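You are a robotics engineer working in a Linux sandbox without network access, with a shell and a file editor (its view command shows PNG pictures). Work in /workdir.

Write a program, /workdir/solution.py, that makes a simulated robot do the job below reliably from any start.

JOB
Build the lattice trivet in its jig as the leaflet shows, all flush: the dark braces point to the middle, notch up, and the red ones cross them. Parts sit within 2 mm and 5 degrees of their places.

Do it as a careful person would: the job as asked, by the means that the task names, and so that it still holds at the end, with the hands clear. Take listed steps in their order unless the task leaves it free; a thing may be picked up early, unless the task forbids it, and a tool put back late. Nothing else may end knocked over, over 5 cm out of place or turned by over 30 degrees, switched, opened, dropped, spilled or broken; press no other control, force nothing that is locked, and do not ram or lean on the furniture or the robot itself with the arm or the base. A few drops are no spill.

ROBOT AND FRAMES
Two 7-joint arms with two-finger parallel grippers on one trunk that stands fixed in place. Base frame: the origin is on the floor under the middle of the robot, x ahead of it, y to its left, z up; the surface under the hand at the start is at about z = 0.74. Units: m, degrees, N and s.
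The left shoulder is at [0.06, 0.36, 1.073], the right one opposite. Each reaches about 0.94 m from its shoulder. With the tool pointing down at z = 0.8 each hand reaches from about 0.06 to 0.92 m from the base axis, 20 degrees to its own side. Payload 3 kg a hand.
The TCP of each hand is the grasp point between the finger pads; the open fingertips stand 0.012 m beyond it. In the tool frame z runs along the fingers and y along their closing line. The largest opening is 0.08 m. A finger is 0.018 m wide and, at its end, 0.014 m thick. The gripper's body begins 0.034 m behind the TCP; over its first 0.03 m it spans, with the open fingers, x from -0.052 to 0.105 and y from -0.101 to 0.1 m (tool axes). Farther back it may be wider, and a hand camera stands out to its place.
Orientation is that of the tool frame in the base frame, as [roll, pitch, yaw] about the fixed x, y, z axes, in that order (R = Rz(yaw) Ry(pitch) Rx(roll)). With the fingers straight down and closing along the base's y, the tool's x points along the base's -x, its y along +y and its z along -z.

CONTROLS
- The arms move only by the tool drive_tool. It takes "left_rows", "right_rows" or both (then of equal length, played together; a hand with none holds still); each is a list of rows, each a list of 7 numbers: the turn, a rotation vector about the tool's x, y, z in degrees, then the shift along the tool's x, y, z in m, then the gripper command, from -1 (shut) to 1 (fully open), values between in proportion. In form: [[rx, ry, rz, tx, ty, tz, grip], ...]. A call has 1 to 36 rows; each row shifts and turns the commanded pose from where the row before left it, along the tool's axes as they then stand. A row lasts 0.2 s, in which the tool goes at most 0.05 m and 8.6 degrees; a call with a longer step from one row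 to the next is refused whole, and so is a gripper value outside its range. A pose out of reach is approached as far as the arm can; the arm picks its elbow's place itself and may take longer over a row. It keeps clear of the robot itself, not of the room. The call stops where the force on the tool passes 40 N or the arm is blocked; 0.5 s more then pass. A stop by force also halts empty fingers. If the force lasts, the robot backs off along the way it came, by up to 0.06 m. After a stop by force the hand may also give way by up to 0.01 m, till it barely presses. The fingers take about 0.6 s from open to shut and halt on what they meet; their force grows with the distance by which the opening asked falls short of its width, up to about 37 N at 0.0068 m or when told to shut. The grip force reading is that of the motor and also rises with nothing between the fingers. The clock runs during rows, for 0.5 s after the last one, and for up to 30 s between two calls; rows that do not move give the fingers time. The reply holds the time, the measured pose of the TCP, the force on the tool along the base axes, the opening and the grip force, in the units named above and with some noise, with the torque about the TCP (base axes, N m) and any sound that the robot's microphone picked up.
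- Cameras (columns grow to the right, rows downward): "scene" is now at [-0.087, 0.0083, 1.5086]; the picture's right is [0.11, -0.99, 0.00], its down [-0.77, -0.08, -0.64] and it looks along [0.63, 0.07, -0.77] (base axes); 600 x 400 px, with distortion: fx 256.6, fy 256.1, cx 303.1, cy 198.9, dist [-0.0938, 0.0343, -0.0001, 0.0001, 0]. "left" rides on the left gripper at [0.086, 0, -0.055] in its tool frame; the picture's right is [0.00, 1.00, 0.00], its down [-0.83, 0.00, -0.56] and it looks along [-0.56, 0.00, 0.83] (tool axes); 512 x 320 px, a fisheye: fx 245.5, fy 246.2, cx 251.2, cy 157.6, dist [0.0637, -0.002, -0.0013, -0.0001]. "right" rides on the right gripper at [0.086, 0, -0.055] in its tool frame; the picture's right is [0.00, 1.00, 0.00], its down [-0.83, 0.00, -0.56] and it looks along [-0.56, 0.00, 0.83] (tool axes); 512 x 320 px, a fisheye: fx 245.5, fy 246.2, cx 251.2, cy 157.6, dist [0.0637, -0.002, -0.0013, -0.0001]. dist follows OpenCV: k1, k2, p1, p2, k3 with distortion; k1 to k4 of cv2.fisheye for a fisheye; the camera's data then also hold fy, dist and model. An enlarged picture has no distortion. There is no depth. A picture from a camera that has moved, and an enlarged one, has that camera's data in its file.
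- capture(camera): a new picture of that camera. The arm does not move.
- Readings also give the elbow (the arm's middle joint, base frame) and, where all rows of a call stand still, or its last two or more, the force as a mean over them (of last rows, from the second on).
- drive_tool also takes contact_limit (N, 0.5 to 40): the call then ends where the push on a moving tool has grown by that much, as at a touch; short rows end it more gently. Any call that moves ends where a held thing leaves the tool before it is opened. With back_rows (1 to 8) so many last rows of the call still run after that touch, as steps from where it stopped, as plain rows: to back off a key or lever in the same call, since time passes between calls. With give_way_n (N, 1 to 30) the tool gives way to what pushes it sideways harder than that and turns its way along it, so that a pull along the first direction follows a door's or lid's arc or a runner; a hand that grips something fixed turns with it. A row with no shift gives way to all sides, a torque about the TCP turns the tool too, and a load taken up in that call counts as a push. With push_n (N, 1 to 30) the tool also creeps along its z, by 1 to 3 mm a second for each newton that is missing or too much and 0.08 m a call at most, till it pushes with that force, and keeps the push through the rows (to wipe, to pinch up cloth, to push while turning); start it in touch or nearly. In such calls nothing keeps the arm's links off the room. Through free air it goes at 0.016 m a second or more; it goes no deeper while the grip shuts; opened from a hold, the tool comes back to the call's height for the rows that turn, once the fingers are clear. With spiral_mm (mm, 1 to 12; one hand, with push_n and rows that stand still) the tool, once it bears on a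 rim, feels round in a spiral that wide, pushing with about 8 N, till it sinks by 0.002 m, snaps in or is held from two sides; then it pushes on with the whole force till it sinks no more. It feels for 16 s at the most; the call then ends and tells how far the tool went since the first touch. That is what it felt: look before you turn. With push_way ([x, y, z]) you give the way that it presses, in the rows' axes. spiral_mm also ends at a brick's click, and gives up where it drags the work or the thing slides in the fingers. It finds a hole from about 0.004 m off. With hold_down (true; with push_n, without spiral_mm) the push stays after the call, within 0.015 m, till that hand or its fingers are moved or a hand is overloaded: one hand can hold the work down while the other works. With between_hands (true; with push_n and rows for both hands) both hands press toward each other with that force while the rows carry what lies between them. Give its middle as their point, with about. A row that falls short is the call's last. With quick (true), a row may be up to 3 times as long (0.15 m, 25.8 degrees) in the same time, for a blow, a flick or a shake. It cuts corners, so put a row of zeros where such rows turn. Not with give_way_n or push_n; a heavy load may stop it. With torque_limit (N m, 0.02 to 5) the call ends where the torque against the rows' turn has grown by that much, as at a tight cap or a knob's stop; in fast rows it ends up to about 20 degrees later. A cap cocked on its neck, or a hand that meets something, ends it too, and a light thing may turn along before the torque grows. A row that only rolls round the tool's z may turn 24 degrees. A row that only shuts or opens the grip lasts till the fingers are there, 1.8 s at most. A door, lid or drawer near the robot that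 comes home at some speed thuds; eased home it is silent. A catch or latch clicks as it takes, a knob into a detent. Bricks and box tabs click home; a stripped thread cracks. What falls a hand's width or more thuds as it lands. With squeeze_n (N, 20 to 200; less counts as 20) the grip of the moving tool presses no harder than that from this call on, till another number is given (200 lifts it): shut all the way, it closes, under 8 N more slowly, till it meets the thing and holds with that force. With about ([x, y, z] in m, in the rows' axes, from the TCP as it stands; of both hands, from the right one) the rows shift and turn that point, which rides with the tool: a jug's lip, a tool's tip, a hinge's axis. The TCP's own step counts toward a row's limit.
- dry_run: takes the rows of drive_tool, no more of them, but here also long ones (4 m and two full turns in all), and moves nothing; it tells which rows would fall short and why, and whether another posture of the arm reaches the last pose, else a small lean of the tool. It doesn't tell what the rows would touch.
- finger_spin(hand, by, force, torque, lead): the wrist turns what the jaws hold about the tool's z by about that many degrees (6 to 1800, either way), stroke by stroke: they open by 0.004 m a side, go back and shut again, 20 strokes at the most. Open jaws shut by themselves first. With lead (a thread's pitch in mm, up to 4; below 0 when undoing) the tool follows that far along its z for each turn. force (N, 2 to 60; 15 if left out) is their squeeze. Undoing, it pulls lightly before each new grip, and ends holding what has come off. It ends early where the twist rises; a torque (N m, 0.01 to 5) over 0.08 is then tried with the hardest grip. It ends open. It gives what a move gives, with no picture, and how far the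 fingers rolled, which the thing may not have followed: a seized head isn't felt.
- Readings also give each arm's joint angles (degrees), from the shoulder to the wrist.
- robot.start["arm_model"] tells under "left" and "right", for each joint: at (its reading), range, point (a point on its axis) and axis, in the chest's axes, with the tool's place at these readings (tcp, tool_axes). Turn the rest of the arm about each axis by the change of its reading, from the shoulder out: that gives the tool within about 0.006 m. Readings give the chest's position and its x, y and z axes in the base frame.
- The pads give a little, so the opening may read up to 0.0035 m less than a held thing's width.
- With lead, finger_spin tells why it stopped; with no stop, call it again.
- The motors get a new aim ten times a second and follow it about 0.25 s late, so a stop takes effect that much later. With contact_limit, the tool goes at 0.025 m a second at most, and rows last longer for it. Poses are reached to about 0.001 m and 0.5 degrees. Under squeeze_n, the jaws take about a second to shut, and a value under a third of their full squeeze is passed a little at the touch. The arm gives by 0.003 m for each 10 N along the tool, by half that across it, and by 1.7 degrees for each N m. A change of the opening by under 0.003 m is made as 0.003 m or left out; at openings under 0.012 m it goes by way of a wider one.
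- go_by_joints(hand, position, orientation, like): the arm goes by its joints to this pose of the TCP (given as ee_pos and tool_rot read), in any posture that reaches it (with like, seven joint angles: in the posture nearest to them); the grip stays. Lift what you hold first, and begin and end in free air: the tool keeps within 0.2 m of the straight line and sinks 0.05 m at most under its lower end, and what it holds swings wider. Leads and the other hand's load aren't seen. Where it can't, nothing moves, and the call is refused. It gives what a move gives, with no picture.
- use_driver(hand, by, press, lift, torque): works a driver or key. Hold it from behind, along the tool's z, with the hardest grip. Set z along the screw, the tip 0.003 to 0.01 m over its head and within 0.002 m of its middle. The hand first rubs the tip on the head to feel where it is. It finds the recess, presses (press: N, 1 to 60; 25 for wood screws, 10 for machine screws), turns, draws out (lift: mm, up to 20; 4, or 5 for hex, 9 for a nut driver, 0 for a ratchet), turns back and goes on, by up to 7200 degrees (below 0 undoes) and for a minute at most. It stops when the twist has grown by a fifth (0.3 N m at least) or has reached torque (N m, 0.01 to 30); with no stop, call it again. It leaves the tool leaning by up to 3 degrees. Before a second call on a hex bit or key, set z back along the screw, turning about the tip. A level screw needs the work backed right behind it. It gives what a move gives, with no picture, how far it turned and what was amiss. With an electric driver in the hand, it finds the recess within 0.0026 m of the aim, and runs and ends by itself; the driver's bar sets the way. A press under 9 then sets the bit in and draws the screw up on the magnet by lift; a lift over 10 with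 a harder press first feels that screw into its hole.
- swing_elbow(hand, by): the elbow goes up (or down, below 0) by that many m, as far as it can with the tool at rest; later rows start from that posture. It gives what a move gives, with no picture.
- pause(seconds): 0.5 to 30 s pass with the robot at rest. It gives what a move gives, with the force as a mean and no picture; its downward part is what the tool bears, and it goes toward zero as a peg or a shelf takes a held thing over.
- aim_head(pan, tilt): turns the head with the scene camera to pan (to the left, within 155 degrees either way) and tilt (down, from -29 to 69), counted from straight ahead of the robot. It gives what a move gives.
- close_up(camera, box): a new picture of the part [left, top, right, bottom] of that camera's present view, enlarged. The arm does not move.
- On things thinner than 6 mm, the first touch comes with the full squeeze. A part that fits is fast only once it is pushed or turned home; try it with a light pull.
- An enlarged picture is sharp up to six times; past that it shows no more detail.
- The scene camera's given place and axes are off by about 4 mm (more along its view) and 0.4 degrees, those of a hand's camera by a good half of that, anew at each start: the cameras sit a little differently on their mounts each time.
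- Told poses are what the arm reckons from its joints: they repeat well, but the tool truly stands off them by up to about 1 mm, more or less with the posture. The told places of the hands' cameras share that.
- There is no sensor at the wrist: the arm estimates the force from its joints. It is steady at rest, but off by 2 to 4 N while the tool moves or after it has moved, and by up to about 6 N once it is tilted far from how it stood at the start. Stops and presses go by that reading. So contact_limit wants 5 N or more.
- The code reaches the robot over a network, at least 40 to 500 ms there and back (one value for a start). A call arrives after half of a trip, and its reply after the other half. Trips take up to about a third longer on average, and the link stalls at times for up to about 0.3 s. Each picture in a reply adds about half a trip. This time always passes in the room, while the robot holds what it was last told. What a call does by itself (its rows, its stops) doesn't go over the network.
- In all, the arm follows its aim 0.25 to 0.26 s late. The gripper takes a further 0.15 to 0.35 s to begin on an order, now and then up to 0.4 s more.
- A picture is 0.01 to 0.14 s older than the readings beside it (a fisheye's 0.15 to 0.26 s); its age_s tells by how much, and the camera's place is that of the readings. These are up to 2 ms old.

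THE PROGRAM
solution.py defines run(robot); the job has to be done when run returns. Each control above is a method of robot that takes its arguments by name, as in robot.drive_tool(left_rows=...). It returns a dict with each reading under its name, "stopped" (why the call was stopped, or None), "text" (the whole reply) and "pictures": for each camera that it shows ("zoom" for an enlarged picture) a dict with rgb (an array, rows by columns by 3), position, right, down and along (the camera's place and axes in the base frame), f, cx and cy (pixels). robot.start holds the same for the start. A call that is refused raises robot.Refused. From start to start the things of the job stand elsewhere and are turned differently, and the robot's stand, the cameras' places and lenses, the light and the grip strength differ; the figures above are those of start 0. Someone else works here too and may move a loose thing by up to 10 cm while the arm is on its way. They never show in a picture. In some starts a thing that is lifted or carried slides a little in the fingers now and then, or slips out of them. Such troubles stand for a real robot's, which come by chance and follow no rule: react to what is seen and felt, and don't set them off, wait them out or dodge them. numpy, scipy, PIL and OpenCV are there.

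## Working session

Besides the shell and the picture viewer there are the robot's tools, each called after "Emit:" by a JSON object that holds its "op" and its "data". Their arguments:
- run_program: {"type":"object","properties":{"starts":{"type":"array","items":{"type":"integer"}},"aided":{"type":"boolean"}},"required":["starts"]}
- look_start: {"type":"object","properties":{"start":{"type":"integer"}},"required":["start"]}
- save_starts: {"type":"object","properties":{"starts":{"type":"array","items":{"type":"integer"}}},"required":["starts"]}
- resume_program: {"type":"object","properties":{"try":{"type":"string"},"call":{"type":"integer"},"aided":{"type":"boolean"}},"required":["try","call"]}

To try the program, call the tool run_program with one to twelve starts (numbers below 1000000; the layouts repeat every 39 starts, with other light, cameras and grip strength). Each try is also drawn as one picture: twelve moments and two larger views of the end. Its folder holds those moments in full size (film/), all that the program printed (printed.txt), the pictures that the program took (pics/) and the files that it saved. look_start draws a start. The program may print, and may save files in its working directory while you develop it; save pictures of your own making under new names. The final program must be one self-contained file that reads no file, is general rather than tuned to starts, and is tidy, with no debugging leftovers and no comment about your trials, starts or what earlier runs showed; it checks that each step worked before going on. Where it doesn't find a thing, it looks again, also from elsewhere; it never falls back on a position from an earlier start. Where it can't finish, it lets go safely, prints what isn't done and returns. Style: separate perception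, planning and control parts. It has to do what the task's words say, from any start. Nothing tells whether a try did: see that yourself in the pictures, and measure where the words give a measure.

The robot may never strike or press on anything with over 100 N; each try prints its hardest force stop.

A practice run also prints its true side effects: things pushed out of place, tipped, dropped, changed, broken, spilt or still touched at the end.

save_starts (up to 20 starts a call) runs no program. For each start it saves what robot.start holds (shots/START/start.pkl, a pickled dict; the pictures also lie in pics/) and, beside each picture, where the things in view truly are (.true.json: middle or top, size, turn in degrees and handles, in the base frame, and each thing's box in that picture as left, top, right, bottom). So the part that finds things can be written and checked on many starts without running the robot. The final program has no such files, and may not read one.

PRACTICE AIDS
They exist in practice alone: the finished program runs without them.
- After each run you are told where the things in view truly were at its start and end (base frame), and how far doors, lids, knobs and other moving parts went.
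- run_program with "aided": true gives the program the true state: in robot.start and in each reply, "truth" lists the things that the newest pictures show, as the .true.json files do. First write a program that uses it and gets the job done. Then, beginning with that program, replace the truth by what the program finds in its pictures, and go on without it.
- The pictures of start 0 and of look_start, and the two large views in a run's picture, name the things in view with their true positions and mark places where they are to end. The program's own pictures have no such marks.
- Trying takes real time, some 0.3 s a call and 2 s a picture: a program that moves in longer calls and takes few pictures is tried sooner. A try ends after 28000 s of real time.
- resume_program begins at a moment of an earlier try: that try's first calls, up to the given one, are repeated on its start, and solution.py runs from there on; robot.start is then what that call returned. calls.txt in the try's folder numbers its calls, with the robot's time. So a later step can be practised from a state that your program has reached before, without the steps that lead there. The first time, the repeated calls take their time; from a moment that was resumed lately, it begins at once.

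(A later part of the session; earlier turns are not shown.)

View /tmp/m.png

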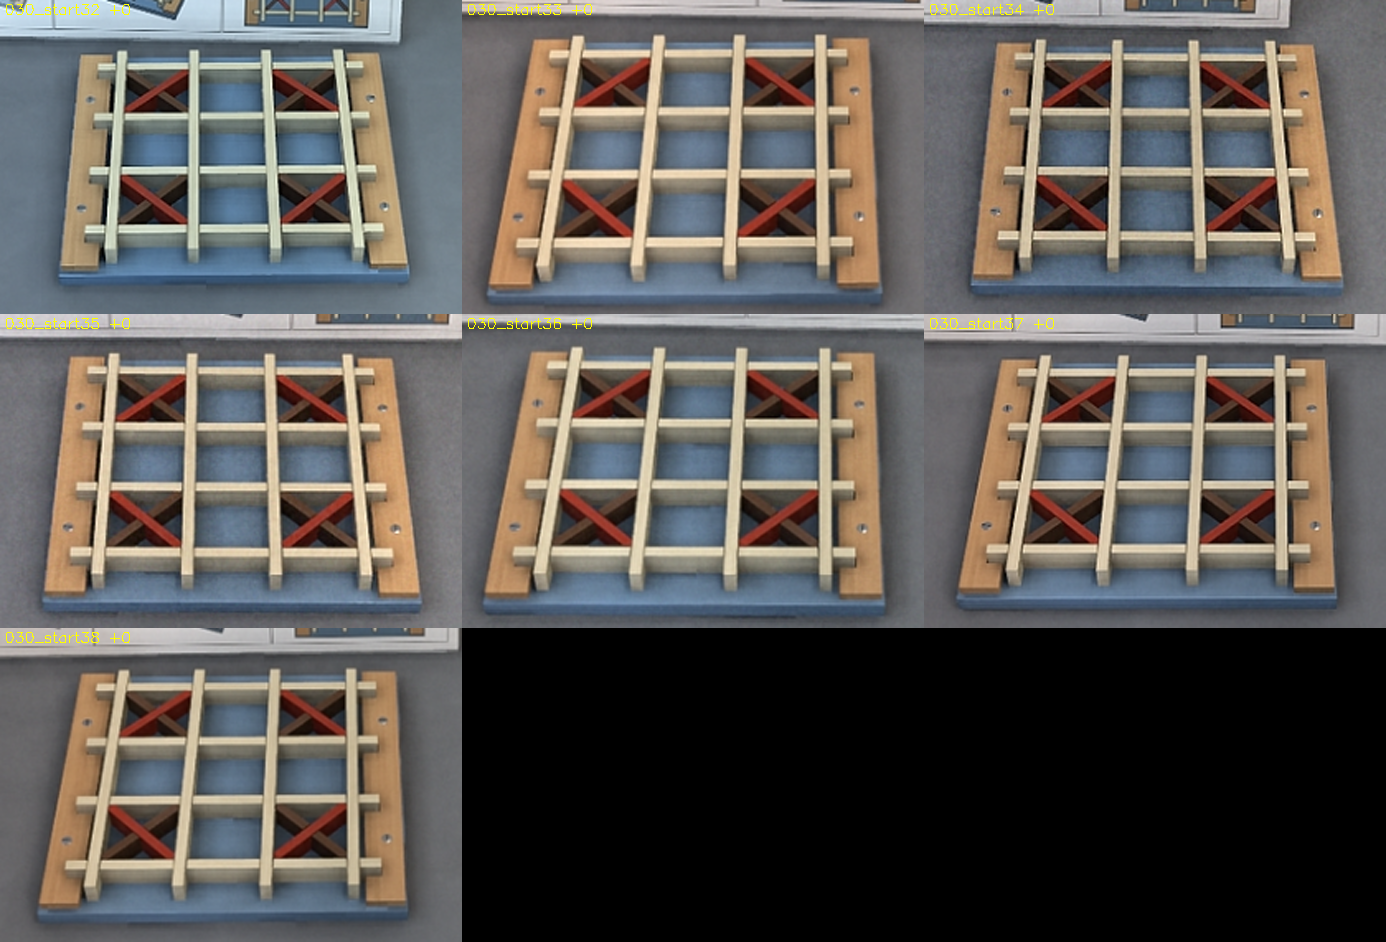

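```bash
cd /workdir && cmp solution.py runs/030_start38/solution.py && cmp solution.py runs/029_start20/solution.py && echo same; grep -nE "open\(|imread|imwrite|pickle|truth|LOG|print\(" solution.py | cut -c1-140; cat runs/029_*/printed.txt runs/030_*/printed.txt | sed -E 's/(bar|dark brace|red brace)/part/; s/(left|right) //' | sort | uniq -c; grep -l "is not in the" runs/029_*/printed.txt runs/030_*/printed.txt | wc -l
```

```text
same
1894:                print(f"Setback: {setback}.")
1920:        print("Not done:", ", ".join([place.name for place in builder.open_places()] + ["the last check"]))
     13 Setback: a part is not in the hand.
      1 Setback: part 2 is out of reach.
      2 Setback: the part has slid in the fingers.
7
```

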